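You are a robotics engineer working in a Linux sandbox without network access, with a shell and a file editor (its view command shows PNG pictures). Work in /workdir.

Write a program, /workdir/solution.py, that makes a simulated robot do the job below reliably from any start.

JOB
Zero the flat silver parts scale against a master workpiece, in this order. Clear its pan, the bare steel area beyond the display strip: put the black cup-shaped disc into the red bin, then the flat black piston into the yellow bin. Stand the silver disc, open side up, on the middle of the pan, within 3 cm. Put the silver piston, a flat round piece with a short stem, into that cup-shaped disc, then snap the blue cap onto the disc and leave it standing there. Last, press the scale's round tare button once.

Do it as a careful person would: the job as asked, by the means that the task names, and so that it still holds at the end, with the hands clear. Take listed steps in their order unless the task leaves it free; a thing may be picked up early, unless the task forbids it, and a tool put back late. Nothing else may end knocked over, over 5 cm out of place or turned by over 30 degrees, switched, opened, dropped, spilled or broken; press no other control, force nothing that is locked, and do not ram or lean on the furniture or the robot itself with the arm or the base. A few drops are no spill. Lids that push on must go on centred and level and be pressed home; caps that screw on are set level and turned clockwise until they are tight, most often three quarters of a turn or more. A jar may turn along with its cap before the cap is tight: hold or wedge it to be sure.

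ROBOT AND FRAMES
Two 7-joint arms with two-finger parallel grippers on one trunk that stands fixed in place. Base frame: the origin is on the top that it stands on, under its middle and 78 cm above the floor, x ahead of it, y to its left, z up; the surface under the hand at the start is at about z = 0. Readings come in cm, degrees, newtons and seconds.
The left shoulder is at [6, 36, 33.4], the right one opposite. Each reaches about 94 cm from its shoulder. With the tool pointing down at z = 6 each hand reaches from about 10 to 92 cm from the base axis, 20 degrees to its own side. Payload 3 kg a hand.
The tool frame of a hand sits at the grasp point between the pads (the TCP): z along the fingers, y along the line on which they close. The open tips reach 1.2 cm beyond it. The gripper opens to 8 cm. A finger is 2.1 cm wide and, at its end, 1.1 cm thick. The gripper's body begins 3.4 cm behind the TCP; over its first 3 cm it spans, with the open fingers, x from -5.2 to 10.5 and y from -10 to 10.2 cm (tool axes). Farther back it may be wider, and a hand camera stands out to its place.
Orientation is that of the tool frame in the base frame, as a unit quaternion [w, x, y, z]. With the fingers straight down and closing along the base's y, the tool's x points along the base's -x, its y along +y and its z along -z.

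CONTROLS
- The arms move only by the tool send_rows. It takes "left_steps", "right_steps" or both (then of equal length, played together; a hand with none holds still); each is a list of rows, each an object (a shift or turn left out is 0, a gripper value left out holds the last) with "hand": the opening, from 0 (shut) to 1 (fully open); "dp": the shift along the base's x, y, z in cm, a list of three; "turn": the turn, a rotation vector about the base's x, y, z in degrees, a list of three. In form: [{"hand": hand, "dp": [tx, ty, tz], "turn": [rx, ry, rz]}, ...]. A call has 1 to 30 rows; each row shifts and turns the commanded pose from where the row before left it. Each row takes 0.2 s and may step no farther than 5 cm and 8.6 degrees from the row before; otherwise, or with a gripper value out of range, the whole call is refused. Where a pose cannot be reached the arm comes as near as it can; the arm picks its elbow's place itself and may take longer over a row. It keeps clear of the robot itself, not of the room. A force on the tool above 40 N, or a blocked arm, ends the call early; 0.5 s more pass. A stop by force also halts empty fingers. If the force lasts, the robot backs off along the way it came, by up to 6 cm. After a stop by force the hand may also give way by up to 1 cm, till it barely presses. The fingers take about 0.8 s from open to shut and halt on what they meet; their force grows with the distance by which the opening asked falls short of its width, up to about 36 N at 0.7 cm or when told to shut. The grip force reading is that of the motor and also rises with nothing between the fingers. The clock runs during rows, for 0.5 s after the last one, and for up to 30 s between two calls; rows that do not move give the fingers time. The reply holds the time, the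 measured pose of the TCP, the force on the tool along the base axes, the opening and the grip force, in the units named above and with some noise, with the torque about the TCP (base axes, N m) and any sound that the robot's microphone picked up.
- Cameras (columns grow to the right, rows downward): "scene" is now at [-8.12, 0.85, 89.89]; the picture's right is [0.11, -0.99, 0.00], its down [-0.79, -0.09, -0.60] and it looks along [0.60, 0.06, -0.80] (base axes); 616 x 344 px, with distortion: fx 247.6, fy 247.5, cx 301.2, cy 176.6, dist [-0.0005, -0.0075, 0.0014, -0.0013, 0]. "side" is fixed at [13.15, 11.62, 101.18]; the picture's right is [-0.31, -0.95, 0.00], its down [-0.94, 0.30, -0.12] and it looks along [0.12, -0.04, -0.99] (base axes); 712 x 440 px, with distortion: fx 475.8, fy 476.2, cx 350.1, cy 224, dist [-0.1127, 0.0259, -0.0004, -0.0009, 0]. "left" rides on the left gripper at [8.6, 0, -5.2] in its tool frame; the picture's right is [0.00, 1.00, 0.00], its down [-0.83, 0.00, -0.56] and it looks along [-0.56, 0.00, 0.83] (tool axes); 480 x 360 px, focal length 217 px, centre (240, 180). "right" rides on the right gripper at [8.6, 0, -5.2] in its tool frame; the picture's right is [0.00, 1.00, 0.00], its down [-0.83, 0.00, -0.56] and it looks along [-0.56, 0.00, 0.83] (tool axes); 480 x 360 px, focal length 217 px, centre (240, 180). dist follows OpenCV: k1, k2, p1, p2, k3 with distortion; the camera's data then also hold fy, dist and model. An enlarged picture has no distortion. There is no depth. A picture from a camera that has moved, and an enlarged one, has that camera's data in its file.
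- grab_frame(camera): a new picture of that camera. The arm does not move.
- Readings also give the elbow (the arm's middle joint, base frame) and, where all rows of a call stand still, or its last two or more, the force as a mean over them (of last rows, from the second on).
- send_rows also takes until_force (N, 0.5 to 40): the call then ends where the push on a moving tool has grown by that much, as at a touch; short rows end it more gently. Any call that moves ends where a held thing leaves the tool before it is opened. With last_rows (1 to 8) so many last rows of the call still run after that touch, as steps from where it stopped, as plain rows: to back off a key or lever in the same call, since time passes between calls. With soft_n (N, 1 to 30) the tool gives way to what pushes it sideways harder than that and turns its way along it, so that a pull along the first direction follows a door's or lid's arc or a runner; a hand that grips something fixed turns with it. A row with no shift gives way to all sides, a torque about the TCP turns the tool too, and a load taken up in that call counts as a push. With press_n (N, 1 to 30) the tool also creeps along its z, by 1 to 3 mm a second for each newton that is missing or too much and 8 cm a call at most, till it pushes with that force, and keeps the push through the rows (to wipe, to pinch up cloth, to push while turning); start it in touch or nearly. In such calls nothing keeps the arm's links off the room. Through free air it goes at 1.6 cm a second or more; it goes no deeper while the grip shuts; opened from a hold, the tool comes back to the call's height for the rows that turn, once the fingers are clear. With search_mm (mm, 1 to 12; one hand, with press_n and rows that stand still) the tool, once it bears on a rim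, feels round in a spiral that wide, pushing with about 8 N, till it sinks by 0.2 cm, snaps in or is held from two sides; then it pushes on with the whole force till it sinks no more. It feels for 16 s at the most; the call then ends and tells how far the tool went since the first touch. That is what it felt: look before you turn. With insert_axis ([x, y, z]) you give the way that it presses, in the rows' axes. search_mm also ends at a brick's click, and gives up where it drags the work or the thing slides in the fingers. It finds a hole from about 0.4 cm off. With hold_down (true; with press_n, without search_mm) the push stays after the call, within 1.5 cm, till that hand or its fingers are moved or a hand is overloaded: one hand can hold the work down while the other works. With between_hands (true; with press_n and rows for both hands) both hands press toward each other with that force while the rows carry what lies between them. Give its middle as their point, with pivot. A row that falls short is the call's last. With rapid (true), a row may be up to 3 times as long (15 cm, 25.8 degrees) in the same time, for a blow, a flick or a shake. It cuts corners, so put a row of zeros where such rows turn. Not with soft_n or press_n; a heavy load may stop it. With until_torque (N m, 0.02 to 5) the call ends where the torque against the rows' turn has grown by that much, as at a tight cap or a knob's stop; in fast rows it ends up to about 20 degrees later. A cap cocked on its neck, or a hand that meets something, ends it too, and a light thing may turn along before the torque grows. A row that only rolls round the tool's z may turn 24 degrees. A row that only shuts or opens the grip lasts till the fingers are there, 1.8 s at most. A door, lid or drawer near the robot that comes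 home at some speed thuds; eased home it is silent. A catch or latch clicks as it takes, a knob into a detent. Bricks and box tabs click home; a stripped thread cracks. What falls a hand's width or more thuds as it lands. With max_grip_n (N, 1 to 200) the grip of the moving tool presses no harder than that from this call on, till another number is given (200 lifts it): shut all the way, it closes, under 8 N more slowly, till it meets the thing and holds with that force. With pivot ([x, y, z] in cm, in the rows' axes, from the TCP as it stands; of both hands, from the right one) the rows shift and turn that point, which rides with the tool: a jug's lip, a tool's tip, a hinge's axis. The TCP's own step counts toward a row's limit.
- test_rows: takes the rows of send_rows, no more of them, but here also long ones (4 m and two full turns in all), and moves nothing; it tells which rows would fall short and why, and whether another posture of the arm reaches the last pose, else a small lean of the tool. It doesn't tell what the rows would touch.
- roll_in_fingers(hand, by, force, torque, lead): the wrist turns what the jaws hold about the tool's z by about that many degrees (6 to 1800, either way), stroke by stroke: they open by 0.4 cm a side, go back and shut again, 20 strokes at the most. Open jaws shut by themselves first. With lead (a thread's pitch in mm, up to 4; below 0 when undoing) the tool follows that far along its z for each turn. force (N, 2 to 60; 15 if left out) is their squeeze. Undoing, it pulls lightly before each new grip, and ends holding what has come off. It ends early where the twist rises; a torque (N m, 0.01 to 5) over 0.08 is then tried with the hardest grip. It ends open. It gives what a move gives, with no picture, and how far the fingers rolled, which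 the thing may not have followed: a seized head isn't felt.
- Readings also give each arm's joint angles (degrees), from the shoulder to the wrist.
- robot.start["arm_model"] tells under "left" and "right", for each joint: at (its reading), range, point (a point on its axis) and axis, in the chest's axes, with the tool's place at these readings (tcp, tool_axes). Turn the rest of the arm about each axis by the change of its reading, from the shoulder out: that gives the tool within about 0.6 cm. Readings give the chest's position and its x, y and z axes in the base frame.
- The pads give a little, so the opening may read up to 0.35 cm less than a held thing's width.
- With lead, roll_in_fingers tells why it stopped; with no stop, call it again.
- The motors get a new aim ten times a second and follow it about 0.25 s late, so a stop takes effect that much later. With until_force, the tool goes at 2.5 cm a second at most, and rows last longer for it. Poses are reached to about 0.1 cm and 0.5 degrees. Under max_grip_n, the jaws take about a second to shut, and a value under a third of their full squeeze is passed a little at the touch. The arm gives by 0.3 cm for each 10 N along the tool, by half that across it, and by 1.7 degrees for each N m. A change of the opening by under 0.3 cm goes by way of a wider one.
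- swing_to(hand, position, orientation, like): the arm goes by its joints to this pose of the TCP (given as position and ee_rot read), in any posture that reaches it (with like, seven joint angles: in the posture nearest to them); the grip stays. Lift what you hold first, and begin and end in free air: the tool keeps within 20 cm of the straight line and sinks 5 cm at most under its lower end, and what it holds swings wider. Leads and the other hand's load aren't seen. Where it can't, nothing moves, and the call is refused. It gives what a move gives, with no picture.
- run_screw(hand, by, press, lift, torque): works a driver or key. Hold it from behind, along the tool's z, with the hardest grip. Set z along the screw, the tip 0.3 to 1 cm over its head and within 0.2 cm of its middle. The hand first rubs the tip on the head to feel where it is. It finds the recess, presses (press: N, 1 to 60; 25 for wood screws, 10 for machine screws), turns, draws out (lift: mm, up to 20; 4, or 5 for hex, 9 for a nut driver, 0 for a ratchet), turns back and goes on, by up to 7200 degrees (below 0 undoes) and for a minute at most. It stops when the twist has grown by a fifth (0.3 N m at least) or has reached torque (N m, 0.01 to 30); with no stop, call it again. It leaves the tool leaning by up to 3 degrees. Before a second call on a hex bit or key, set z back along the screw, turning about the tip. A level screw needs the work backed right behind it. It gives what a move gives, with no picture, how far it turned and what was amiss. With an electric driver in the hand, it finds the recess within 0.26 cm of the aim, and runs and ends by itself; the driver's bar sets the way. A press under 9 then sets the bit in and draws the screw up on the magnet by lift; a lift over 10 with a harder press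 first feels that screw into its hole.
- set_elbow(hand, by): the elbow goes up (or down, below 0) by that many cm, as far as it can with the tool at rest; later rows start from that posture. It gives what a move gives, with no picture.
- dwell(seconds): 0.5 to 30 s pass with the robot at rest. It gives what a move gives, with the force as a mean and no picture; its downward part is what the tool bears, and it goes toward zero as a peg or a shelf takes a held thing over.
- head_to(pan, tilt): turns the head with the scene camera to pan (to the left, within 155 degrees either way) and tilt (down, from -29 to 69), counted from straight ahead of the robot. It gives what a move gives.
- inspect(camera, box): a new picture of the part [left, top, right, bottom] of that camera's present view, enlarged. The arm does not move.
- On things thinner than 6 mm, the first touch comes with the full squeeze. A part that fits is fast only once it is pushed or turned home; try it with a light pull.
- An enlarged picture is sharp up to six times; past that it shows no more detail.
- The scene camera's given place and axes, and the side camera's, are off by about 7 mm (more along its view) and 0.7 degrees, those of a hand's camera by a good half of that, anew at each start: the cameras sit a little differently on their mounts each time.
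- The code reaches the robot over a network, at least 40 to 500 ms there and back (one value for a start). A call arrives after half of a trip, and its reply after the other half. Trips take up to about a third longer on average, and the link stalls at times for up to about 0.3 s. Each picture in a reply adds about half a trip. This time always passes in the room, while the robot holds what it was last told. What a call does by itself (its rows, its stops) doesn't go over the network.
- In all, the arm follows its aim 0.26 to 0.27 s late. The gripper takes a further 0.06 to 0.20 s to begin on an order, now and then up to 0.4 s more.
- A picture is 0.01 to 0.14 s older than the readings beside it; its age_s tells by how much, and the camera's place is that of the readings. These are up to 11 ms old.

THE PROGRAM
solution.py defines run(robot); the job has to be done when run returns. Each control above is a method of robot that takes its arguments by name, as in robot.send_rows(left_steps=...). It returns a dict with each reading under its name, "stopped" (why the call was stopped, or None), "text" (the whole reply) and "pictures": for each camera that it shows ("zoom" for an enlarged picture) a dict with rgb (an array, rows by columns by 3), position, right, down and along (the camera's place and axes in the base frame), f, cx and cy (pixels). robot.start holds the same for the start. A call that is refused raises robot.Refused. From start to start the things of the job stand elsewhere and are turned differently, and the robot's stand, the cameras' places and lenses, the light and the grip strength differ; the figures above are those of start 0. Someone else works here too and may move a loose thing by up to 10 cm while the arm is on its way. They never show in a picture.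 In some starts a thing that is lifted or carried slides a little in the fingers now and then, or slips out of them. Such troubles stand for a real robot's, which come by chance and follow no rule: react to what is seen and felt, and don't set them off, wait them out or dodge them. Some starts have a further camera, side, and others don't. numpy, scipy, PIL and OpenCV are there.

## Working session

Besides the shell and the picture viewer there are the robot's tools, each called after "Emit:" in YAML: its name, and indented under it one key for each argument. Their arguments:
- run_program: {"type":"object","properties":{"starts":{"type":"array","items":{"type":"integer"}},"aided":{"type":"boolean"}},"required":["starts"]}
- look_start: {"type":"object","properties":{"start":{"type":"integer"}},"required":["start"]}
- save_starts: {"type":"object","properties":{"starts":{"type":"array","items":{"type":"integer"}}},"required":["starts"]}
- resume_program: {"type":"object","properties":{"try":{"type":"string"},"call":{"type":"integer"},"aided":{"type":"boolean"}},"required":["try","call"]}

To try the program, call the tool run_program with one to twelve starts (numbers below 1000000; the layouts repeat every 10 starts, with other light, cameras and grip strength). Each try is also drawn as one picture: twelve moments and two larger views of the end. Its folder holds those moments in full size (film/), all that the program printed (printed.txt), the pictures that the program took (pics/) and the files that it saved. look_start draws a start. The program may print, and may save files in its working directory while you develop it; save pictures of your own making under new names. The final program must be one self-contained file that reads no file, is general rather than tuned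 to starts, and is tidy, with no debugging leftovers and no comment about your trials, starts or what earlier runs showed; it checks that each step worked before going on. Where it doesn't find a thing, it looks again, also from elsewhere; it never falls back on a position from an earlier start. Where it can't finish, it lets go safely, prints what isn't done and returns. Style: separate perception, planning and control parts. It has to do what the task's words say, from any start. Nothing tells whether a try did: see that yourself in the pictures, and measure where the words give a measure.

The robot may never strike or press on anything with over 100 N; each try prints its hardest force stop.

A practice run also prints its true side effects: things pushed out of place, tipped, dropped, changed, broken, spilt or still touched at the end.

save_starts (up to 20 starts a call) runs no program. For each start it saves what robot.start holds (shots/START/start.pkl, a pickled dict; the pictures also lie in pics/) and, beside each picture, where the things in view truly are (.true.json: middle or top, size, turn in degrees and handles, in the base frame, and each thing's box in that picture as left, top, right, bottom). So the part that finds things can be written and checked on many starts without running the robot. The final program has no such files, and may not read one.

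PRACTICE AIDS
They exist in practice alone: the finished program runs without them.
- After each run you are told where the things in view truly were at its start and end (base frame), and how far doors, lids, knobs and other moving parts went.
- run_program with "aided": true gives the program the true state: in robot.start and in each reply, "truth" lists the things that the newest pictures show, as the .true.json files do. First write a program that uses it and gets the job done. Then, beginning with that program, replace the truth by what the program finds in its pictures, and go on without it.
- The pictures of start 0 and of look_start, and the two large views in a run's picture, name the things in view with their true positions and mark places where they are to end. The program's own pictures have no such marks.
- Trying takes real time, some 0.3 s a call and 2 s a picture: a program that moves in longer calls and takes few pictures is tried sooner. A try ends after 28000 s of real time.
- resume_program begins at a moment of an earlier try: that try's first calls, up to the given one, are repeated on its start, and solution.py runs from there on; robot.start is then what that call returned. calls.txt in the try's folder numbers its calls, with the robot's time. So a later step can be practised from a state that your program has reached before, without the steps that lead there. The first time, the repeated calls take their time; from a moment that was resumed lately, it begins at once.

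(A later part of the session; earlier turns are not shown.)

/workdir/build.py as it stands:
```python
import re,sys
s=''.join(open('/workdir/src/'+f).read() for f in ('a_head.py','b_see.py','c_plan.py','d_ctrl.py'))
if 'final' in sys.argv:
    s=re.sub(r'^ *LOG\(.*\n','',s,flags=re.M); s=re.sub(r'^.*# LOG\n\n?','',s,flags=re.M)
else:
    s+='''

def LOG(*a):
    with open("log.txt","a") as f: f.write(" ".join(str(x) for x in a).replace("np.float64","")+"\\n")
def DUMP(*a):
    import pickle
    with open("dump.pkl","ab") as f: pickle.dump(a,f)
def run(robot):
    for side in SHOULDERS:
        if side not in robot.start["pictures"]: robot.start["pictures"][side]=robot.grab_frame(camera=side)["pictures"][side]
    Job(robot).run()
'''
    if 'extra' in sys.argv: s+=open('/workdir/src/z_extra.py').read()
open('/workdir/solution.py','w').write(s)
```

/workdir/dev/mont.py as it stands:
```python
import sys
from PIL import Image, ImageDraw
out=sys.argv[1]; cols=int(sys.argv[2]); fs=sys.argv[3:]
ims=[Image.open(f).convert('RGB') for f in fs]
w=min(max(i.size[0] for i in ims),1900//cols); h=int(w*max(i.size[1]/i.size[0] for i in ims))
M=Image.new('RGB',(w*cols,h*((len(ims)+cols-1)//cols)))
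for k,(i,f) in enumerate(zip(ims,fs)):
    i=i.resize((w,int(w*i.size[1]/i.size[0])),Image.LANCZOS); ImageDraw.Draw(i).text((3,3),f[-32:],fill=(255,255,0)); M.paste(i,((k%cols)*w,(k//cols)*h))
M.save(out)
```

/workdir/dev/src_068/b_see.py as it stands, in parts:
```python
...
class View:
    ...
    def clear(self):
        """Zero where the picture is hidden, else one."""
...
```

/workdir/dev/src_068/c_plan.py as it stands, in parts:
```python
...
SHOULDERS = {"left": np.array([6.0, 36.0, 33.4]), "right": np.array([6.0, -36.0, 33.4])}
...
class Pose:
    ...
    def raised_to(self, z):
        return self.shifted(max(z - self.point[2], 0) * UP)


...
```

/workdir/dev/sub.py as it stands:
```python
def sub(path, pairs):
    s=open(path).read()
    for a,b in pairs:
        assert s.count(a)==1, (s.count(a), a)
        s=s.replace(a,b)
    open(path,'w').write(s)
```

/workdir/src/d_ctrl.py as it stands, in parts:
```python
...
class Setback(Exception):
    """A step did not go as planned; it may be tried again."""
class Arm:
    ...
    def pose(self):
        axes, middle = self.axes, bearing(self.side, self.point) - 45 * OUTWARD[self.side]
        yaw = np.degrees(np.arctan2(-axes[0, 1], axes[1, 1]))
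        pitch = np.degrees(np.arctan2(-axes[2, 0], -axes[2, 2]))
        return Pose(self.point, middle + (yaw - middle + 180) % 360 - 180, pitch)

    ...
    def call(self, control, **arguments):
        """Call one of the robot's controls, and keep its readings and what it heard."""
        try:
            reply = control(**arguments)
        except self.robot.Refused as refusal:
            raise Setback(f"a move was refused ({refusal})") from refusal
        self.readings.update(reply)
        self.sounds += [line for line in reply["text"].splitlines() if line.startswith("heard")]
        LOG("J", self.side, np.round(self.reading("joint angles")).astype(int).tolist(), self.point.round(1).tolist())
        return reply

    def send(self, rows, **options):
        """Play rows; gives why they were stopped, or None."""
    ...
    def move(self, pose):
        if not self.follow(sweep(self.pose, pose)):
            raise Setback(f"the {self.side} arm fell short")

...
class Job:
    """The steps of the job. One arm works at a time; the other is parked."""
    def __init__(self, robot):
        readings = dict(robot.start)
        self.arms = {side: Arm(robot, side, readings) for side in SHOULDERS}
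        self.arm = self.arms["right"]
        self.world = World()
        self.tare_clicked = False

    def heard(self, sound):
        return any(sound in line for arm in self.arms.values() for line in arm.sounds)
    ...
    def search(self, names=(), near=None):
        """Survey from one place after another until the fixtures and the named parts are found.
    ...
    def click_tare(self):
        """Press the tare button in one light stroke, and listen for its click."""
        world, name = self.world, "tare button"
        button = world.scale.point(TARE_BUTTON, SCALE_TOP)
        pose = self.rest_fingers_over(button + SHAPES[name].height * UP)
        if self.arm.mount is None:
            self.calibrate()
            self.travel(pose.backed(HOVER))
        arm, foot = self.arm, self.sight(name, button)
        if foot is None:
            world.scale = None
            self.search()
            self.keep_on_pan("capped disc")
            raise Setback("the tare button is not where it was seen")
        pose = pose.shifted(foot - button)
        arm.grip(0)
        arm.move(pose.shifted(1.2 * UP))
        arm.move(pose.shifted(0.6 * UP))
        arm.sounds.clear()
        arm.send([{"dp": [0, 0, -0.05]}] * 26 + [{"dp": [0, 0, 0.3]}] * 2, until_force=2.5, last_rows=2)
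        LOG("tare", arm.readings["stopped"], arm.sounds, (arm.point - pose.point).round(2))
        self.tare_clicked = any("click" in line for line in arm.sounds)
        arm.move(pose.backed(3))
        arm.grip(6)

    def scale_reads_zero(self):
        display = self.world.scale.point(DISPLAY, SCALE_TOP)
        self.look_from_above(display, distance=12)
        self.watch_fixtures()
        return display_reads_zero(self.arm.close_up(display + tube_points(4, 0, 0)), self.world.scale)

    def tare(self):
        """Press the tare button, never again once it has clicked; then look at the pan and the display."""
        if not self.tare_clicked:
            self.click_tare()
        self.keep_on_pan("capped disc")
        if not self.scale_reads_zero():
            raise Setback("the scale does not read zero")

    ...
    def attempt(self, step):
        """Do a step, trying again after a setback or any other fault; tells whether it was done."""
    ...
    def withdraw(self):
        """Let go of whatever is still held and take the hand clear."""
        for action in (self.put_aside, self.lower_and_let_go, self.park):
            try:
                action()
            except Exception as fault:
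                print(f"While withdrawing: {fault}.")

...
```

View /workdir/runs/068_start186/film.png

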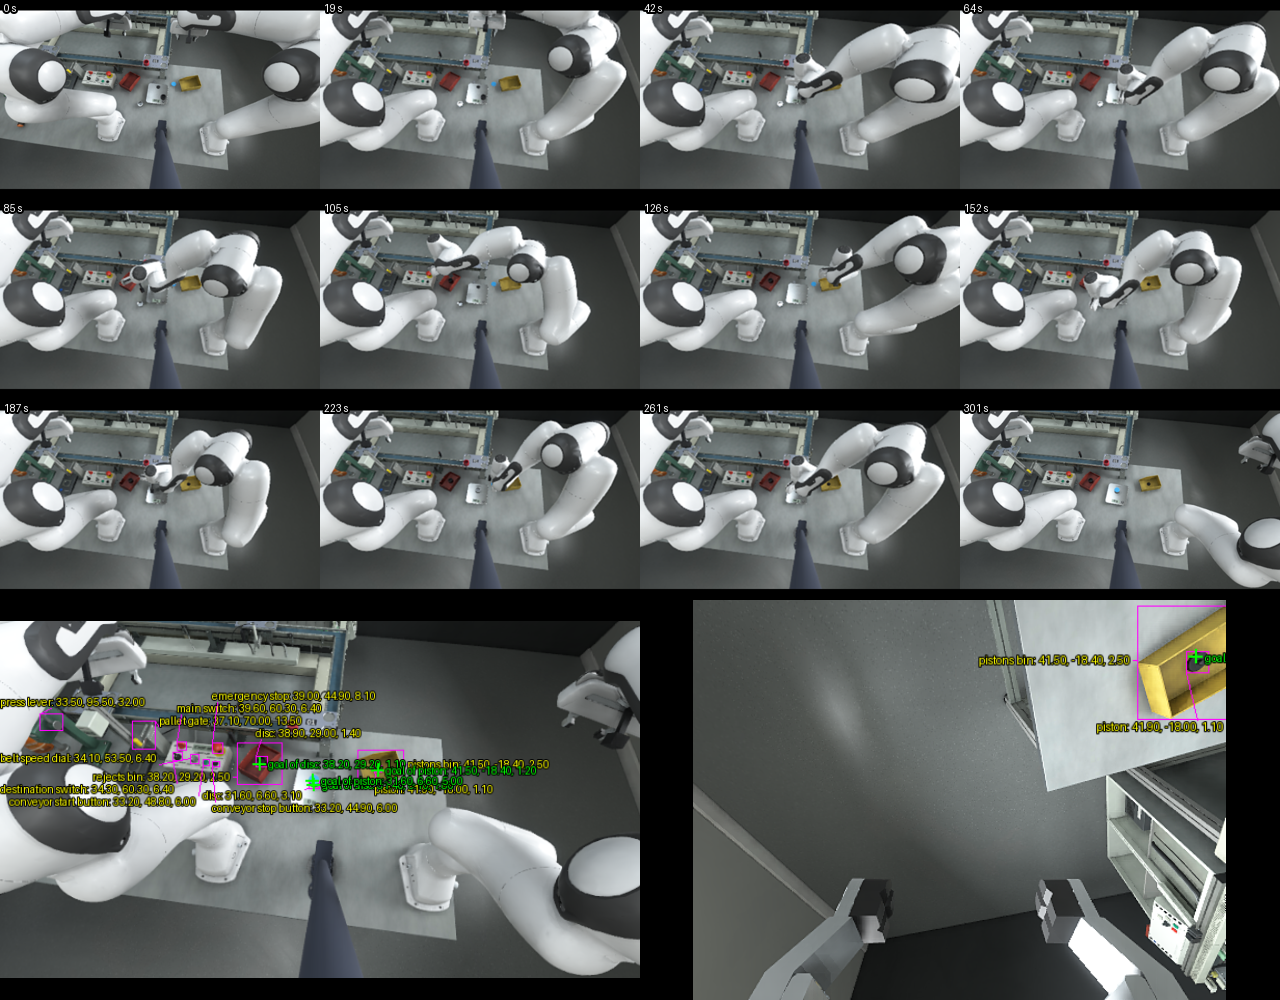

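```bash
cd /workdir && grep -H "^tare " runs/*/log.txt | sed -E 's/ \(the readings are from after the stop\); the commanded pose is now the measured one//' | awk -F'log.txt:' '{print $2}' | sed -E 's/row [0-9]+/row N/; s/\[ ?-?[0-9].*//; s/[0-9.]+ N/X N/g' | sort | uniq -c; grep -H "passed its limit" runs/*/log.txt | grep TEXT | sed -E 's/stopped in (row [0-9]+).*measured one/\1/' | cut -c1-200; grep -H "^tare " runs/06[678]*/log.txt | sed -E 's/.*runs.([0-9a-z_]+).*(row [0-9]+).*(\[.heard.*)/\1 \2 \3/'
```

```text
    168 tare None ['heard: click'] 
      1 tare stopped in row N (left hand): the force on the tool passed its limit at X N ['heard: click'] 
      3 tare stopped in row N (right hand): the force on the tool passed its limit at X N ['heard: click'] 
runs/032_start72/log.txt:TEXT row 20 ['heard: click'] [15.2  -9.95  3.1 ] 0.07
runs/040_start17/log.txt:TEXT row 1 [] [38.49 -7.44  5.45] 5.97
runs/049_start103/log.txt:TEXT row 20 ['heard: click'] [12.87  0.97  3.08] 0.0
runs/067_start176/log.txt:TEXT row 1 [] [31.03 11.1   3.62] 2.16
runs/068_start186/log.txt:TEXT row 20 ['heard: click'] [23.81  0.72  3.07] 0.74
runs/066_start155/log.txt:tare None ['heard: click'] [-0.06 -0.04  0.48]
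runs/066_start156/log.txt:tare None ['heard: click'] [ 0.03 -0.01  0.44]
runs/066_start157/log.txt:tare None ['heard: click'] [-0.03 -0.04  0.29]
runs/066_start158/log.txt:tare None ['heard: click'] [0.09 0.05 0.47]
runs/066_start159/log.txt:tare None ['heard: click'] [0.02 0.01 0.39]
runs/066_start160/log.txt:tare None ['heard: click'] [0.12 0.   0.41]
runs/066_start161/log.txt:tare None ['heard: click'] [-0.08  0.03  0.33]
runs/066_start162/log.txt:tare None ['heard: click'] [ 0.05 -0.14  0.38]
runs/066_start163/log.txt:tare None ['heard: click'] [-0.12 -0.1   0.46]
runs/066_start164/log.txt:tare None ['heard: click'] [0.04 0.01 0.37]
runs/066_start165/log.txt:tare None ['heard: click'] [0.11 0.12 0.4 ]
runs/066_start166/log.txt:tare None ['heard: click'] [ 0.02 -0.07  0.41]
runs/067_start167/log.txt:tare None ['heard: click'] [0.06 0.09 0.38]
runs/067_start168/log.txt:tare None ['heard: click'] [-0.01  0.02  0.35]
runs/067_start169/log.txt:tare None ['heard: click'] [-0.01  0.04  0.45]
runs/067_start170/log.txt:tare None ['heard: click'] [0.01 0.08 0.38]
runs/067_start171/log.txt:tare None ['heard: click'] [ 0.07 -0.07  0.42]
runs/067_start172/log.txt:tare None ['heard: click'] [ 0.07 -0.05  0.32]
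runs/067_start173/log.txt:tare None ['heard: click'] [0.08 0.14 0.45]
runs/067_start174/log.txt:tare None ['heard: click'] [-0.11 -0.    0.33]
runs/067_start175/log.txt:tare None ['heard: click'] [ 0.   -0.09  0.45]
runs/067_start176/log.txt:tare None ['heard: click'] [0.07 0.2  0.48]
runs/067_start177/log.txt:tare None ['heard: click'] [-0.11  0.    0.42]
runs/067_start178/log.txt:tare None ['heard: click'] [-0.07 -0.01  0.41]
runs/068_start179/log.txt:tare None ['heard: click'] [-0.03  0.06  0.48]
runs/068_start180/log.txt:tare None ['heard: click'] [0.05 0.03 0.45]
runs/068_start181/log.txt:tare None ['heard: click'] [ 0.01 -0.08  0.39]
runs/068_start182/log.txt:tare None ['heard: click'] [-0.16  0.11  0.38]
runs/068_start183/log.txt:tare None ['heard: click'] [-0.04  0.1   0.46]
runs/068_start184/log.txt:tare None ['heard: click'] [0.03 0.14 0.46]
runs/068_start185/log.txt:tare None ['heard: click'] [0.   0.09 0.38]
068_start186 row 20 ['heard: click'] [ 0.09 -0.1  -0.18]
runs/068_start187/log.txt:tare None ['heard: click'] [0.11 0.03 0.38]
runs/068_start188/log.txt:tare None ['heard: click'] [-0.09 -0.02  0.43]
runs/068_start189/log.txt:tare None ['heard: click'] [-0.07 -0.03  0.43]
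runs/068_start190/log.txt:tare None ['heard: click'] [-0.01  0.04  0.45]
```

```bash
cd /workdir && ls runs/068_start186/ runs/068_start186/pics | tail -30
```

```text
151_zoom.json
151_zoom.png
152_right.json
152_right.png
153_zoom.json
153_zoom.png
157_right.json
157_right.png
158_zoom.json
158_zoom.png
161_zoom.json
161_zoom.png
166_zoom.json
166_zoom.png
174_zoom.json
174_zoom.png
187_zoom.json
187_zoom.png
188_right.json
188_right.png
192_zoom.json
192_zoom.png
202_zoom.json
202_zoom.png
203_right.json
203_right.png
207_right.json
207_right.png
208_zoom.json
208_zoom.png
```

```bash
cd /workdir && cat > solution.py <<'E'
import numpy as np
def run(robot):
    print(robot.start["right_position"], robot.start["right_grip_width"], robot.start["right_ee_rot"])
    r = robot.send_rows(right_steps=[{"dp":[0,0,-0.05]}]*7+[{},{},{}])
    for k in range(14):
        r = robot.send_rows(right_steps=[{"dp":[0,0,-0.04]},{},{},{},{},{}])
        print(k, r["right_position"], r["right_wrist_force"], r["right_grip_width"], r["stopped"], [l for l in r["text"].splitlines() if "heard" in l])
        if r["stopped"] or r["right_wrist_force"][2] > 8: break
    robot.send_rows(right_steps=[{"dp":[0,0,0.5]}]*3)
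E
```

```text
(no output)
```

Emit:
resume_program:
  try: "068_start186"
  call: 165

```text
start 186: the program ran to its end; ended at 303 s after 16 calls; force stops 0; side effects: none; picture: runs/069_start186/film.png
truly, at the start (base frame, cm): disc middle [26.9, 1.2, 2.9], turned -35.0 degrees; rejects bin middle [38.2, 29.2, 2.5], turned -23.0 degrees; piston middle [35.4, 6.0, 2.6], turned 106.0 degrees; pistons bin middle [41.5, -18.4, 2.5], turned 107.0 degrees; disc middle [19.7, 17.7, 1.3], turned -88.0 degrees; parts scale pan top [31.8, 6.1, 1.8], turned -90.0 degrees; piston middle [40.5, 10.0, 0.8], turned 0.0 degrees; parts scale tare button middle [23.8, 0.9, 1.9], slid to -0.0 (shut 0.0, open 0.2); disc middle [46.4, 16.1, 16.1], turned 0.0 degrees; pallet plate middle [49.5, 9.8, 13.0], turned 0.0 degrees; emergency stop middle [39.0, 44.9, 8.1], slid to 0.0 (shut 0.0, open 0.8); cap middle [40.5, -6.0, 0.4], turned 0.0 degrees; conveyor stop button middle [33.2, 44.9, 6.0], slid to -0.0 (shut 0.0, open 0.4); conveyor start button middle [33.2, 48.8, 6.0], slid to -0.0 (shut 0.0, open 0.4); belt speed dial middle [34.1, 53.5, 6.4], turned to 0.0 degrees (shut -45.0, open 45.0); main switch middle [39.6, 60.3, 6.4], turned to 90.0 degrees (shut 0.0, open 90.0)
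truly, at the end (base frame, cm): disc middle [39.1, 29.2, 1.4], turned -5.0 degrees; rejects bin middle [38.2, 29.2, 2.5], turned -23.0 degrees; piston middle [41.9, -18.1, 1.1], turned 107.0 degrees; pistons bin middle [41.5, -18.4, 2.5], turned 107.0 degrees; disc middle [32.1, 6.2, 3.1], turned -84.0 degrees; parts scale pan top [31.8, 6.1, 1.8], turned -90.0 degrees; piston middle [32.1, 6.2, 3.1], turned -1.0 degrees; parts scale tare button middle [23.8, 0.9, 1.9], slid to -0.0 (shut 0.0, open 0.2); parts scale middle [30.0, 6.1, 0.9], turned -90.0 degrees; cap middle [32.1, 6.2, 4.3], turned 0.0 degrees; pallet plate middle [49.5, 9.8, 13.0], turned 0.0 degrees; disc middle [46.4, 16.1, 16.1], turned 0.0 degrees; pallet gate middle [37.1, 70.0, 13.5], slid to 0.0 (shut 0.0, open 2.4); destination switch middle [34.3, 60.3, 6.4], turned to -45.0 degrees (shut -45.0, open 45.0); belt speed dial middle [34.1, 53.5, 6.4], turned to 0.0 degrees (shut -45.0, open 45.0); main switch middle [39.6, 60.3, 6.4], turned to 90.0 degrees (shut 0.0, open 90.0)
truly, parts that move: parts scale tare button slides from 0 (shut) to 2 (open) mm: -0 at the start, -0 to 1.8 on the way, -0 at the end; emergency stop slides from 0 (shut) to 8 (open) mm: 0 at the start, 0 to 0 on the way, 0 at the end; conveyor stop button slides from 0 (shut) to 4 (open) mm: -0 at the start, -0 to -0 on the way, -0 at the end; conveyor start button slides from 0 (shut) to 4 (open) mm: -0 at the start, -0 to -0 on the way, -0 at the end; belt speed dial turns from -45 (shut) to 45 (open) degrees: 0 at the start, 0 to 0 on the way, 0 at the end; main switch turns from 0 (shut) to 90 (open) degrees: 90 at the start, 90 to 90 on the way, 90 at the end; pallet gate slides from 0 (shut) to 24 (open) mm: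 0 at the start, 0 to 0 on the way, 0 at the end; destination switch turns from -45 (shut) to 45 (open) degrees: -45 at the start, -45 to -45 on the way, -45 at the end
[23.72, 0.68, 3.91] 0.0 [-0.002, -0.502, 0.865, 0.001]
0 [23.76, 0.68, 3.62] [0.1, -0.1, 0.6] 0.0 None []
1 [23.77, 0.69, 3.53] [-0.7, -0.4, -0.3] 0.0 None []
2 [23.78, 0.67, 3.42] [0.9, 0.2, -0.2] 0.0 None []
3 [23.78, 0.67, 3.42] [0.4, -0.2, 0.7] 0.0 None []
4 [23.78, 0.67, 3.42] [-0.4, -0.8, 0.0] 0.0 None []
5 [23.78, 0.67, 3.42] [0.5, -0.5, 0.0] 0.0 None []
6 [23.75, 0.69, 3.31] [-0.4, -0.3, -0.2] 0.0 None []
7 [23.8, 0.7, 3.26] [0.2, 0.3, 0.2] 0.0 None []
8 [23.83, 0.6, 3.21] [0.8, -0.4, 1.2] 0.0 None []
9 [23.83, 0.6, 3.21] [0.1, 0.7, -0.4] 0.0 None []
10 [23.83, 0.6, 3.21] [0.1, 0.1, 0.9] 0.0 None []
11 [23.83, 0.6, 3.16] [0.3, -0.6, 0.9] 0.0 None ['heard: click']
12 [23.84, 0.61, 3.13] [0.1, 0.0, 2.0] 0.0 None []
13 [23.84, 0.61, 3.09] [-0.3, 0.3, 1.8] 0.0 None []
```

```bash
cd /workdir && cat > solution.py <<'E'
import numpy as np
def run(robot):
    rng=np.random.default_rng(1)
    home=np.array([23.72,0.82,3.85]); p=np.array(robot.start["right_position"])
    for force in (0.8,1.1,1.4,1.8,2.5):
        out=[]
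        for k in range(14):
            goal=home+np.r_[rng.uniform(-.15,.15,2),0]
            r=robot.send_rows(right_steps=[{"dp":(goal+[0,0,.6]-p).tolist(),"hand":0},{},{}],max_grip_n=25); p=np.array(r["right_position"])
            r=robot.send_rows(right_steps=[{"dp":(goal-p).tolist()},{},{}]); p=np.array(r["right_position"])
            r=robot.send_rows(right_steps=[{"dp":[0,0,-0.05]}]*26,until_force=force); p=np.array(r["right_position"])
            out.append("%.2f%s%s"%(p[2],"c" if "click" in r["text"] else "-","!" if r["stopped"] and "limit" in r["stopped"] else ""))
            r=robot.send_rows(right_steps=[{"dp":[0,0,0.3]}]*2); p=np.array(r["right_position"])
        print(force," ".join(out))
E
```

```text
(no output)
```

Emit:
resume_program:
  try: "068_start186"
  call: 165

```text
start 186: the program ran to its end; ended at 782 s after 280 calls; force stops 0; side effects: none; picture: runs/070_start186/film.png
truly, at the start (base frame, cm): disc middle [26.9, 1.2, 2.9], turned -35.0 degrees; rejects bin middle [38.2, 29.2, 2.5], turned -23.0 degrees; piston middle [35.4, 6.0, 2.6], turned 106.0 degrees; pistons bin middle [41.5, -18.4, 2.5], turned 107.0 degrees; disc middle [19.7, 17.7, 1.3], turned -88.0 degrees; parts scale pan top [31.8, 6.1, 1.8], turned -90.0 degrees; piston middle [40.5, 10.0, 0.8], turned 0.0 degrees; parts scale tare button middle [23.8, 0.9, 1.9], slid to -0.0 (shut 0.0, open 0.2); disc middle [46.4, 16.1, 16.1], turned 0.0 degrees; pallet plate middle [49.5, 9.8, 13.0], turned 0.0 degrees; emergency stop middle [39.0, 44.9, 8.1], slid to 0.0 (shut 0.0, open 0.8); cap middle [40.5, -6.0, 0.4], turned 0.0 degrees; conveyor stop button middle [33.2, 44.9, 6.0], slid to -0.0 (shut 0.0, open 0.4); conveyor start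 button middle [33.2, 48.8, 6.0], slid to -0.0 (shut 0.0, open 0.4); belt speed dial middle [34.1, 53.5, 6.4], turned to 0.0 degrees (shut -45.0, open 45.0); main switch middle [39.6, 60.3, 6.4], turned to 90.0 degrees (shut 0.0, open 90.0)
truly, at the end (base frame, cm): disc middle [39.1, 29.2, 1.4], turned -5.0 degrees; rejects bin middle [38.2, 29.2, 2.5], turned -23.0 degrees; pistons bin middle [41.5, -18.4, 2.5], turned 107.0 degrees; disc middle [32.1, 6.2, 3.1], turned -84.0 degrees; parts scale tare button middle [23.8, 0.9, 1.9], slid to -0.0 (shut 0.0, open 0.2); parts scale middle [30.0, 6.1, 0.9], turned -90.0 degrees; cap middle [32.1, 6.2, 4.3], turned 0.0 degrees; pallet plate middle [49.5, 9.8, 13.0], turned 0.0 degrees; disc middle [46.4, 16.1, 16.1], turned 0.0 degrees; pallet gate middle [37.1, 70.0, 13.5], slid to 0.0 (shut 0.0, open 2.4); destination switch middle [34.3, 60.3, 6.4], turned to -45.0 degrees (shut -45.0, open 45.0); belt speed dial middle [34.1, 53.5, 6.4], turned to 0.0 degrees (shut -45.0, open 45.0); main switch middle [39.6, 60.3, 6.4], turned to 90.0 degrees (shut 0.0, open 90.0); emergency stop middle [39.0, 44.9, 8.1], slid to 0.0 (shut 0.0, open 0.8); conveyor start button middle [33.2, 48.8, 6.0], slid to -0.0 (shut 0.0, open 0.4); conveyor stop button middle [33.2, 44.9, 6.0], slid to -0.0 (shut 0.0, open 0.4)
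truly, parts that move: parts scale tare button slides from 0 (shut) to 2 (open) mm: -0 at the start, -0 to 1.5 on the way, -0 at the end; emergency stop slides from 0 (shut) to 8 (open) mm: 0 at the start, 0 to 0 on the way, 0 at the end; conveyor stop button slides from 0 (shut) to 4 (open) mm: -0 at the start, -0 to -0 on the way, -0 at the end; conveyor start button slides from 0 (shut) to 4 (open) mm: -0 at the start, -0 to -0 on the way, -0 at the end; belt speed dial turns from -45 (shut) to 45 (open) degrees: 0 at the start, 0 to 0 on the way, 0 at the end; main switch turns from 0 (shut) to 90 (open) degrees: 90 at the start, 90 to 90 on the way, 90 at the end; pallet gate slides from 0 (shut) to 24 (open) mm: 0 at the start, 0 to 0 on the way, 0 at the end; destination switch turns from -45 (shut) to 45 (open) degrees: -45 at the start, -45 to -45 on the way, -45 at the end
0.8 3.25- 3.25- 3.26- 3.25- 3.26- 3.26- 3.25- 3.25- 3.22- 3.22- 3.24- 3.24- 3.26- 3.22-
1.1 3.25- 3.23- 3.21- 3.21- 3.23- 3.19- 3.20- 3.25- 3.21- 3.19- 3.22- 3.25- 3.22- 3.24-
1.4 3.20c 3.20c 3.19c 3.19c 3.19c 3.17c 3.19c 3.21c 3.17c 3.18c 3.20c 3.23- 3.20c 3.20-
1.8 3.18c 3.16c 3.15c 3.15c 3.14c 3.14c 3.18c 3.19c 3.13c 3.17c 3.19c 3.22c 3.15c 3.17c
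2.5 3.11c 3.10c 3.13c 3.09c 3.14c 3.12c 3.12c 3.11c 3.10c 3.11c 3.10c 3.10c 3.11c 3.10c
```

```bash
cd /workdir && cat > solution.py <<'E'
import numpy as np, re
def run(robot):
    rng=np.random.default_rng(2)
    home=np.array([23.77,0.85,3.85]); p=np.array(robot.start["right_position"])
    res={2.0:[],2.5:[],3.2:[]}
    for k in range(70):
        for force in res:
            goal=home+np.r_[rng.uniform(-.18,.18,2),0]
            r=robot.send_rows(right_steps=[{"dp":(goal-p).tolist(),"hand":0},{},{}],max_grip_n=25); p=np.array(r["right_position"])
            r=robot.send_rows(right_steps=[{"dp":[0,0,-0.05]}]*26+[{"dp":[0,0,0.3]}]*2,until_force=force,last_rows=2); p=np.array(r["right_position"])
            res[force].append((p[2],r["text"].count("click"),bool(r["stopped"])))
            if r["stopped"]:
                print(k,force,r["stopped"][:90],p,r["right_grip_width"])
                r=robot.send_rows(right_steps=[{"dp":[0,0,0.4]}]*2); p=np.array(r["right_position"])
            if k==0: print(r["text"][:300])
    for f,v in res.items():
        v=np.array(v,float); print(f,v[:,0].mean().round(2),v[:,0].std().round(2),np.bincount(v[:,1].astype(int)),v[:,2].sum())
E
```

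```text
(no output)
```

Emit:
resume_program:
  try: "068_start186"
  call: 165

```text
start 186: the program crashed; ended at 378 s after 33 calls; force stops 1, the hardest at 40 N; side effects: scale tare is still touched; picture: runs/071_start186/film.png
truly, at the start (base frame, cm): disc middle [26.9, 1.2, 2.9], turned -35.0 degrees; rejects bin middle [38.2, 29.2, 2.5], turned -23.0 degrees; piston middle [35.4, 6.0, 2.6], turned 106.0 degrees; pistons bin middle [41.5, -18.4, 2.5], turned 107.0 degrees; disc middle [19.7, 17.7, 1.3], turned -88.0 degrees; parts scale pan top [31.8, 6.1, 1.8], turned -90.0 degrees; piston middle [40.5, 10.0, 0.8], turned 0.0 degrees; parts scale tare button middle [23.8, 0.9, 1.9], slid to -0.0 (shut 0.0, open 0.2); disc middle [46.4, 16.1, 16.1], turned 0.0 degrees; pallet plate middle [49.5, 9.8, 13.0], turned 0.0 degrees; emergency stop middle [39.0, 44.9, 8.1], slid to 0.0 (shut 0.0, open 0.8); cap middle [40.5, -6.0, 0.4], turned 0.0 degrees; conveyor stop button middle [33.2, 44.9, 6.0], slid to -0.0 (shut 0.0, open 0.4); conveyor start button middle [33.2, 48.8, 6.0], slid to -0.0 (shut 0.0, open 0.4); belt speed dial middle [34.1, 53.5, 6.4], turned to 0.0 degrees (shut -45.0, open 45.0); main switch middle [39.6, 60.3, 6.4], turned to 90.0 degrees (shut 0.0, open 90.0)
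truly, at the end (base frame, cm): disc middle [39.1, 29.2, 1.4], turned -5.0 degrees; rejects bin middle [38.2, 29.2, 2.5], turned -23.0 degrees; pistons bin middle [41.5, -18.4, 2.5], turned 107.0 degrees; disc middle [32.1, 6.2, 3.1], turned -84.0 degrees; parts scale tare button middle [23.7, 0.9, 1.8], slid to 0.09 (shut 0.0, open 0.2); parts scale middle [30.0, 6.1, 0.9], turned -90.0 degrees; cap middle [32.1, 6.2, 4.3], turned 0.0 degrees; pallet plate middle [49.5, 9.8, 13.0], turned 0.0 degrees; disc middle [46.4, 16.1, 16.1], turned 0.0 degrees; pallet gate middle [37.1, 70.0, 13.5], slid to 0.0 (shut 0.0, open 2.4); destination switch middle [34.3, 60.3, 6.4], turned to -45.0 degrees (shut -45.0, open 45.0); belt speed dial middle [34.1, 53.5, 6.4], turned to 0.0 degrees (shut -45.0, open 45.0); main switch middle [39.6, 60.3, 6.4], turned to 90.0 degrees (shut 0.0, open 90.0); emergency stop middle [39.0, 44.9, 8.1], slid to 0.0 (shut 0.0, open 0.8); conveyor start button middle [33.2, 48.8, 6.0], slid to -0.0 (shut 0.0, open 0.4); conveyor stop button middle [33.2, 44.9, 6.0], slid to -0.0 (shut 0.0, open 0.4)
truly, parts that move: parts scale tare button slides from 0 (shut) to 2 (open) mm: -0 at the start, -0 to 1.1 on the way, 0.9 at the end; emergency stop slides from 0 (shut) to 8 (open) mm: 0 at the start, 0 to 0 on the way, 0 at the end; conveyor stop button slides from 0 (shut) to 4 (open) mm: -0 at the start, -0 to -0 on the way, -0 at the end; conveyor start button slides from 0 (shut) to 4 (open) mm: -0 at the start, -0 to -0 on the way, -0 at the end; belt speed dial turns from -45 (shut) to 45 (open) degrees: 0 at the start, 0 to 0 on the way, 0 at the end; main switch turns from 0 (shut) to 90 (open) degrees: 90 at the start, 90 to 90 on the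 way, 90 at the end; pallet gate slides from 0 (shut) to 24 (open) mm: 0 at the start, 0 to 0 on the way, 0 at the end; destination switch turns from -45 (shut) to 45 (open) degrees: -45 at the start, -45 to -45 on the way, -45 at the end
clock: 280.6
left_position: [34.1, 56.98, 41.95]
left_ee_rot: [0.001, -0.174, 0.985, -0.001]
left_wrist_force: [0.6, -0.1, 0.0]
left_moment: [0.03, 0.02, 0.02]
left_grip_width: 8.01
left_grasp_force: 0.0
left_joint angles: [-18.2, -39.5, -14.6, 141.0, -9.2, 77.7, -7.7]
left_elbow: [-7.85, 33.74, 62.
clock: 287.0
left_position: [34.1, 56.99, 41.95]
left_ee_rot: [0.001, -0.174, 0.985, -0.001]
left_wrist_force: [-0.9, 0.5, 0.1]
left_moment: [-0.01, -0.02, -0.02]
left_grip_width: 8.01
left_grasp_force: 0.2
left_joint angles: [-18.2, -39.5, -14.6, 141.0, -9.2, 77.7, -7.7]
left_elbow: [-7.85, 33.74, 
0 3.2 stopped in row 18 (right hand): the force on the tool passed its limit at 40 N (the readin [23.75  0.95  3.08] 0.93
clock: 293.2
left_position: [34.1, 56.99, 41.95]
left_ee_rot: [0.001, -0.174, 0.985, -0.002]
left_wrist_force: [0.7, 0.6, -0.3]
left_moment: [-0.01, 0.02, -0.02]
left_grip_width: 8.01
left_grasp_force: 0.0
left_joint angles: [-18.2, -39.5, -14.6, 141.0, -9.2, 77.7, -7.7]
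left_elbow: [-7.85, 33.74, 6
Traceback (most recent call last):
  File "solution.py", line 10, in run
    r=robot.send_rows(right_steps=[{"dp":[0,0,-0.05]}]*26+[{"dp":[0,0,0.3]}]*2,until_force=force,last_rows=2); p=np.array(r["right_position"])
Refused: the controller broke the call off; the robot may have moved
```

```bash
cd /workdir && tail -8 runs/071_start186/calls.txt; ls runs/071_start186; grep -l "broke the call" runs/*/printed.txt runs/*/log.txt 2>/dev/null; grep -h "refused" runs/*/printed.txt | cut -c1-160 | sort | uniq -c
```

```text
190 352.0 s send_rows
191 353.2 s send_rows
192 358.8 s send_rows
193 360.0 s send_rows
194 365.5 s send_rows
195 366.7 s send_rows
196 371.9 s send_rows
197 373.1 s send_rows
calls.txt
film
film.png
printed.txt
solution.py
runs/034_start72/printed.txt
runs/071_start186/printed.txt
      1     raise Setback(f"a move was refused ({refusal})") from refusal
      1 <run_path>.Setback: a move was refused (the controller broke the call off; the robot may have moved)
      4 Setback: a move was refused (it found no way there; nothing moved).
      1 failed blue cap a move was refused (it found no way there; nothing moved)
```

```bash
cd /workdir && cat runs/034_start72/printed.txt | cut -c1-250 | tail -40; tail -5 runs/034_start72/calls.txt; tail -32 runs/034_start72/solution.py; ls -d runs/03[3-6]*
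```

```text
3.37:-0.8 3.35:-0.9 3.29:-1.5 3.36:-0.4 3.36:0.6 3.35:-0.3 3.35:-0.6 3.25:0.0 3.25:1.2 3.25:-0.3 3.25:-0.1 3.20:1.0 3.20:1.5 3.20:1.2 3.14:1.2C 3.14:1.9 3.18:2.2 3.16:2.1 3.11:1.8 3.08:1.6 3.05:2.6 3.05:2.7
Traceback (most recent call last):
  File "solution.py", line 1048, in call
    reply = control(**arguments)
Refused: the controller broke the call off; the robot may have moved

The above exception was the direct cause of the following exception:

Traceback (most recent call last):
  File "solution.py", line 1713, in run
    s=a.send([{"dp": [0, 0, -step]}] * 26 + [{"dp": [0, 0, 0.3]}] * 2, until_force=force, last_rows=2)
  File "solution.py", line 1059, in send
    reply = self.call(self.robot.send_rows, **{f"{self.side}_steps": rows[first:first + 30]}, **options)
  File "solution.py", line 1050, in call
    raise Setback(f"a move was refused ({refusal})") from refusal
<run_path>.Setback: a move was refused (the controller broke the call off; the robot may have moved)
261 584.1 s send_rows
262 585.4 s send_rows
263 590.9 s send_rows
264 592.3 s send_rows
265 593.6 s send_rows


def run(robot):
    Job(robot).run()


def LOG(*a):
    with open("log.txt","a") as f: f.write(" ".join(str(x) for x in a).replace("np.float64","")+"\n")
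def DUMP(*a):
    import pickle
    with open("dump.pkl","ab") as f: pickle.dump(a,f)

def run(robot):
    job = Job(robot); a = job.arms['left']; p0=a.pose
    prof=[]
    a.move(p0.shifted(-0.45*UP))
    for k in range(22):
        a.sounds.clear(); a.send([{"dp":[0,0,-0.025]},{},{},{}])
        f=a.reading('wrist_force'); prof.append(f"{a.point[2]:.2f}:{f[2]:.1f}{'C' if a.sounds else ''}")
        if f[2]>9: break
    print(' '.join(prof))
    a.move(p0)
    rng=np.random.default_rng(1)
    for force,step in ((4.5,0.05),(3.0,0.05),(2.0,0.05)):
        out=[]
        for k in range(50):
            a.move(p0.shifted([*rng.uniform(-.15,.15,2),0.3])); a.move(a.pose.shifted((p0.point[2]-a.point[2])*UP))
            a.sounds.clear()
            s=a.send([{"dp": [0, 0, -step]}] * 26 + [{"dp": [0, 0, 0.3]}] * 2, until_force=force, last_rows=2)
            t=[l for l in a.readings['text'].splitlines() if 'a touch' in l]
            out.append(('!!' if s else t[0].split()[4].strip(';') if t else '-')+'c'*len(a.sounds))
        print(force,step,' '.join(out))
runs/033_start72
runs/034_start72
runs/035_start72
runs/036_start72
```

```bash
cd /workdir && for r in 033 035 036; do echo == $r; cut -c1-900 runs/${r}_start72/printed.txt | tail -14; tail -22 runs/${r}_start72/solution.py | cut -c1-200; done
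```

```text
== 033
right_position: [33.29, -57.63, 42.05]
right_ee_rot: [-0.051, 0.173, 0.983, 0.01]
right_wrist_force: [0.0, -0.4, -0.5]
right_moment: [0.02, 0.04, -0.01]
right_grip_width: 5.01
right_grasp_force: 0.0
right_joint angles: [-32.6, -34.6, -3.8, 137.5, -3.7, 82.9, -15.0]
right_elbow: [-3.79, -30.28, 64.09]
left joints allow a turn about the tool's z of: [250.0, -40.0]
a touch in row 20; it went on from row 27
chest position: [0.01, 0.02, 33.41]
chest axes: [[1.0, 0.0, 0.0], [0.0, 1.0, 0.0], [0.0, 0.0, 1.0]]
head pan, tilt: [-17.3, 57.9]
heard: click
                 ("press the tare button", self.press_tare))
        undone = [text for text, _ in itertools.dropwhile(lambda step: self.attempt(step[1]), steps)]
        self.withdraw()
        print(f"Not done: {'; '.join(undone)}." if undone else "Done.")


def run(robot):
    Job(robot).run()


def LOG(*a):
    with open("log.txt","a") as f: f.write(" ".join(str(x) for x in a).replace("np.float64","")+"\n")
def DUMP(*a):
    import pickle
    with open("dump.pkl","ab") as f: pickle.dump(a,f)

def run(robot):
    job = Job(robot); a = job.arms['left']
    print(a.point, a.pose, a.reading('wrist_force'))
    r = robot.send_rows(left_steps=[{"dp": [0, 0, -0.05]}] * 26 + [{"dp": [0, 0, 0.3]}] * 2, until_force=4.5, last_rows=2)
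    print(r['text'])
    robot.grab_frame(camera='left'); robot.grab_frame(camera='scene')
== 035
2.0 0.05 0 19c 16c 18c 18c 16c 21c 19c 17c 17c 20c 18c 18c EXC 18c 17c 17c 19c 17c 16c 15c 20c 16c 21c 16c 19c EXC 18c 18c 20c 18c
    with open("dump.pkl","ab") as f: pickle.dump(a,f)

def run(robot):
    job = Job(robot); a = job.arms['left']; p0=a.pose
    rng=np.random.default_rng(1)
    for force,step,pitch,n in ((2.0,0.05,0,30),(2.5,0.04,0,30),(4.5,0.05,6,30),(4.5,0.05,0,30)):
        out=[]
        top=np.array([15.3,-10.0,2.05]); tip=(0.9*np.clip(pitch/10,-1,1),0,FINGER_TIP)
        p=Pose(top-Pose(top,-80,pitch).axes@tip,-80,pitch)
        for k in range(n):
            try:
                q=p.shifted([*rng.uniform(-.15,.15,2),0.6])
                a.move(q.shifted(0.5*UP)); a.move(q)
                a.sounds.clear()
                s=a.send([{"dp": [0, 0, -step]}] * 26 + [{"dp": [0, 0, 0.3]}] * 2, until_force=force, last_rows=2)
                t=[l for l in a.readings['text'].splitlines() if 'a touch' in l]
                out.append(('!!' if s else t[0].split()[4].strip(';') if t else '-')+'c'*len(a.sounds))
            except Setback as e:
                out.append('EXC')
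                try: a.send([{"dp":[0,0,0.5]},{},{}])
                except Setback: break
        print(force,step,pitch,' '.join(out),flush=True)
== 036
2.5 0.05 8 18c 16c 19c 20c 18c 23c 18c 16c 18c 18c 20c 19c EXC 18c 17c 18c 19c 18c 18c 16c 23c 17c 21c 16c 21c EXC 19c 19c 20c 20c 18c 20c 19c 18c 19c 17c 18c 17c EXC 20c
    with open("dump.pkl","ab") as f: pickle.dump(a,f)

def run(robot):
    job = Job(robot); a = job.arms['left']; p0=a.pose
    rng=np.random.default_rng(1)
    for force,step,pitch,n in ((2.5,0.05,8,40),(2.5,0.05,-8,40),(2.5,0.05,4,30)):
        out=[]
        top=np.array([15.3,-10.0,2.05]); tip=(0.9*np.clip(pitch/10,-1,1),0,FINGER_TIP)
        p=Pose(top-Pose(top,-80,pitch).axes@tip,-80,pitch)
        for k in range(n):
            try:
                q=p.shifted([*rng.uniform(-.15,.15,2),0.6])
                a.move(q.shifted(0.5*UP)); a.move(q)
                a.sounds.clear()
                s=a.send([{"dp": [0, 0, -step]}] * 26 + [{"dp": [0, 0, 0.3]}] * 2, until_force=force, last_rows=2)
                t=[l for l in a.readings['text'].splitlines() if 'a touch' in l]
                out.append(('!!' if s else t[0].split()[4].strip(';') if t else '-')+'c'*len(a.sounds))
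            except Setback as e:
                out.append('EXC')
                try: a.send([{"dp":[0,0,0.5]},{},{}])
                except Setback: break
        print(force,step,pitch,' '.join(out),flush=True)
```

```bash
cd /workdir && cat > solution.py <<'E'
import numpy as np, re
def run(robot):
    home=np.array([23.77,0.85,3.85]); p=np.array(robot.start["right_position"])
    for force in (1.1,1.2,1.3,1.4,1.5,1.6):
        r=robot.send_rows(right_steps=[{"dp":(home+[0,0,.6]-p).tolist(),"hand":0},{},{}],max_grip_n=25); p=np.array(r["right_position"])
        r=robot.send_rows(right_steps=[{"dp":(home-p).tolist(),"hand":0},{},{}],max_grip_n=25); p=np.array(r["right_position"])
        r=robot.send_rows(right_steps=[{"dp":[0,0,-0.05]}]*26+[{"dp":[0,0,0.3]}]*2,until_force=force,last_rows=2); p=np.array(r["right_position"])
        click="click" in r["text"]
        r=robot.send_rows(right_steps=[{"dp":[0,0,3]}]*2+[{"dp":[0,3,0],"hand":.8},{}]); p=np.array(r["right_position"])
        robot.inspect(camera="right",box=[120,60,360,240])
        r=robot.send_rows(right_steps=[{"dp":[0,-3,0],"hand":0},{},{},{},{},{},{"dp":[0,0,-3]},{"dp":[0,0,-2]},{}]); p=np.array(r["right_position"])
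        print(force,click)
        if click: break
E
```

```text
(no output)
```

Emit:
resume_program:
  try: "068_start186"
  call: 165

```text
start 186: the program ran to its end; ended at 285 s after 6 calls; force stops 0; side effects: none; picture: runs/072_start186/film.png
truly, at the start (base frame, cm): disc middle [26.9, 1.2, 2.9], turned -35.0 degrees; rejects bin middle [38.2, 29.2, 2.5], turned -23.0 degrees; piston middle [35.4, 6.0, 2.6], turned 106.0 degrees; pistons bin middle [41.5, -18.4, 2.5], turned 107.0 degrees; disc middle [19.7, 17.7, 1.3], turned -88.0 degrees; parts scale pan top [31.8, 6.1, 1.8], turned -90.0 degrees; piston middle [40.5, 10.0, 0.8], turned 0.0 degrees; parts scale tare button middle [23.8, 0.9, 1.9], slid to -0.0 (shut 0.0, open 0.2); disc middle [46.4, 16.1, 16.1], turned 0.0 degrees; pallet plate middle [49.5, 9.8, 13.0], turned 0.0 degrees; emergency stop middle [39.0, 44.9, 8.1], slid to 0.0 (shut 0.0, open 0.8); cap middle [40.5, -6.0, 0.4], turned 0.0 degrees; conveyor stop button middle [33.2, 44.9, 6.0], slid to -0.0 (shut 0.0, open 0.4); conveyor start button middle [33.2, 48.8, 6.0], slid to -0.0 (shut 0.0, open 0.4); belt speed dial middle [34.1, 53.5, 6.4], turned to 0.0 degrees (shut -45.0, open 45.0); main switch middle [39.6, 60.3, 6.4], turned to 90.0 degrees (shut 0.0, open 90.0)
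truly, at the end (base frame, cm): disc middle [39.1, 29.2, 1.4], turned -5.0 degrees; rejects bin middle [38.2, 29.2, 2.5], turned -23.0 degrees; pistons bin middle [41.5, -18.4, 2.5], turned 107.0 degrees; disc middle [32.1, 6.2, 3.1], turned -84.0 degrees; parts scale pan top [31.8, 6.1, 1.8], turned -90.0 degrees; parts scale tare button middle [23.8, 0.9, 1.9], slid to -0.0 (shut 0.0, open 0.2); parts scale middle [30.0, 6.1, 0.9], turned -90.0 degrees; cap middle [32.1, 6.2, 4.3], turned 0.0 degrees; pallet plate middle [49.5, 9.8, 13.0], turned 0.0 degrees; disc middle [46.4, 16.1, 16.1], turned 0.0 degrees; pallet gate middle [37.1, 70.0, 13.5], slid to 0.0 (shut 0.0, open 2.4); destination switch middle [34.3, 60.3, 6.4], turned to -45.0 degrees (shut -45.0, open 45.0); belt speed dial middle [34.1, 53.5, 6.4], turned to 0.0 degrees (shut -45.0, open 45.0); main switch middle [39.6, 60.3, 6.4], turned to 90.0 degrees (shut 0.0, open 90.0); emergency stop middle [39.0, 44.9, 8.1], slid to 0.0 (shut 0.0, open 0.8); conveyor start button middle [33.2, 48.8, 6.0], slid to -0.0 (shut 0.0, open 0.4)
truly, parts that move: parts scale tare button slides from 0 (shut) to 2 (open) mm: -0 at the start, -0 to -0 on the way, -0 at the end; emergency stop slides from 0 (shut) to 8 (open) mm: 0 at the start, 0 to 0 on the way, 0 at the end; conveyor stop button slides from 0 (shut) to 4 (open) mm: -0 at the start, -0 to -0 on the way, -0 at the end; conveyor start button slides from 0 (shut) to 4 (open) mm: -0 at the start, -0 to -0 on the way, -0 at the end; belt speed dial turns from -45 (shut) to 45 (open) degrees: 0 at the start, 0 to 0 on the way, 0 at the end; main switch turns from 0 (shut) to 90 (open) degrees: 90 at the start, 90 to 90 on the way, 90 at the end; pallet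 gate slides from 0 (shut) to 24 (open) mm: 0 at the start, 0 to 0 on the way, 0 at the end; destination switch turns from -45 (shut) to 45 (open) degrees: -45 at the start, -45 to -45 on the way, -45 at the end
1.1 True
```

```bash
cd /workdir && ls runs/072_start186/pics | tail -3; python dev/mont.py /tmp/m.png 2 $(ls runs/072_start186/pics/*zoom.png | tail -1) runs/068_start186/pics/208_zoom.png
```

```text
202_zoom.json
202_zoom.png
```

View /tmp/m.png

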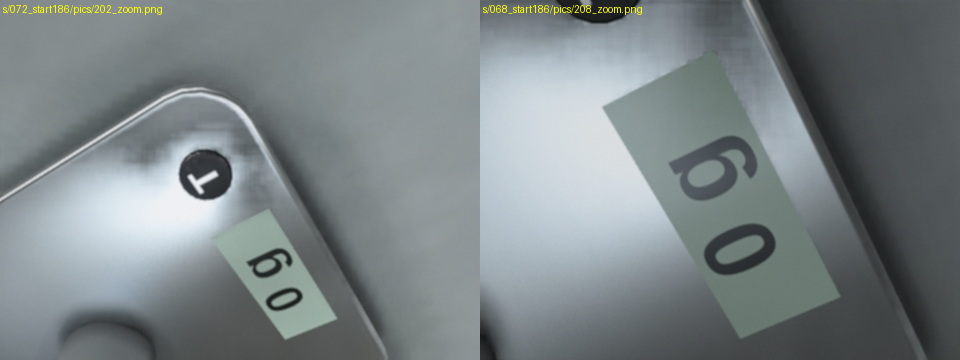

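```bash
cd /workdir && python - <<'E'
exec(open('dev/sub.py').read())
sub('src/d_ctrl.py',[
('''        except self.robot.Refused as refusal:
            raise Setback(f"a move was refused''','''        except self.robot.Refused as refusal:
            self.readings.update(self.robot.dwell(seconds=0.5))
            raise Setback(f"a move was refused'''),
('''        self.tare_clicked = False

''','''        self.tare_strokes, self.tare_clicked = 0, False

'''),
('''        """Press the tare button in one light stroke, and listen for its click."""''',
 '''        """Press the tare button in one light stroke, and listen for its click. A further stroke is firmer."""'''),
('''        arm.sounds.clear()
        arm.send([{"dp": [0, 0, -0.05]}] * 26 + [{"dp": [0, 0, 0.3]}] * 2, until_force=2.5, last_rows=2)
''','''        arm.sounds.clear()
        force = 1.8 + 0.7 * self.tare_strokes
        self.tare_strokes += 1
        arm.send([{"dp": [0, 0, -0.05]}] * 26 + [{"dp": [0, 0, 0.3]}] * 2, until_force=force, last_rows=2)
'''),
('''        """Press the tare button, never again once it has clicked; then look at the pan and the display."""
        if not self.tare_clicked:
            self.click_tare()
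''','''        """Press the tare button, never again once a stroke has told; then look at the pan and the display."""
        if not (self.tare_clicked or self.tare_strokes and self.scale_reads_zero()):
            self.click_tare()
'''),
])
E
sed -i 's/never again once a stroke has told; then/but not again once a stroke has worked; then/' src/d_ctrl.py
python build.py && rm -rf dev/src_073 && cp -r src dev/src_073 && grep -n "def display_reads_zero" -A26 src/b_see.py; grep -n "def tare" -A9 src/d_ctrl.py
```

```text
417:def display_reads_zero(view, scale):
418-    """Whether the display shows two signs of which the first is a ring: '0 g'."""
419-    grid = Grid(DISPLAY, np.subtract(DISPLAY_HALF, 0.2), 0.025)
420-    points = grid.points(SCALE_TOP)[::-1, ::-1] @ turned(scale.yaw).T + scale.middle
421-    grey = view.sample(cv2.cvtColor(view.rgb, cv2.COLOR_RGB2GRAY), points)
422-    shade = cv2.morphologyEx(cv2.GaussianBlur(grey, (0, 0), 1), cv2.MORPH_BLACKHAT, np.ones((21, 21)))
423-    _, ink = cv2.threshold(shade, 0, 255, cv2.THRESH_OTSU)
424-    contours, links = cv2.findContours(ink, cv2.RETR_CCOMP, cv2.CHAIN_APPROX_SIMPLE)
425-    boxes = [cv2.boundingRect(contour) for contour in contours]
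426-    signs = sorted((box[0], k) for k, box in enumerate(boxes) if links[0, k, 3] < 0 and box[3] * grid.step > 0.8)
427-    if len(signs) != 2:
428-        return False
429-    first = signs[0][1]
430-    return any(links[0, k, 3] == first and box[3] > 0.55 * boxes[first][3] for k, box in enumerate(boxes))
431-
432-
433-class World:
434-    """What has been seen so far."""
435-
436-    def __init__(self):
437-        self.scale = None
438-        self.pallet = None
439-        self.bins = {}          # colour: Place
440-        self.parts = {}         # name: its foot or, if it has tipped, the place under its waist
441-        self.tipped = {}        # name: axis
442-        self.unreached = []     # (side, pose) where an arm has fallen short
443-        self.taken = []         # places where something unseen stands
760:    def tare(self):
761-        """Press the tare button, but not again once a stroke has worked; then look at the pan and the display."""
762-        if not (self.tare_clicked or self.tare_strokes and self.scale_reads_zero()):
763-            self.click_tare()
764-        self.keep_on_pan("capped disc")
765-        if not self.scale_reads_zero():
766-            raise Setback("the scale does not read zero")
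767-
768-    # ---- the whole job ----
769-
```

```bash
cd /workdir && cp src/z_extra.py dev/extra_prev.py && cat > src/z_extra.py <<'E'

def run(robot):
    for side in SHOULDERS:
        if side not in robot.start["pictures"]: robot.start["pictures"][side]=robot.grab_frame(camera=side)["pictures"][side]
    class Wrap:
        clicks=0; broke=False
        def __getattr__(self,n): return getattr(robot,n)
        def send_rows(self,**k):
            r=robot.send_rows(**k)
            Wrap.clicks+=r["text"].count("heard: click")
            if "last_rows" in k and not Wrap.broke:
                Wrap.broke=True; raise robot.Refused("test")
            return r
    job=Job(Wrap())
    job.arm.move(job.arm.pose.raised_to(20))
    job.search(["capped disc"])
    print(job.attempt(job.tare), job.tare_strokes, Wrap.clicks)
    job.withdraw()
E
python build.py extra
```

```text
(no output)
```

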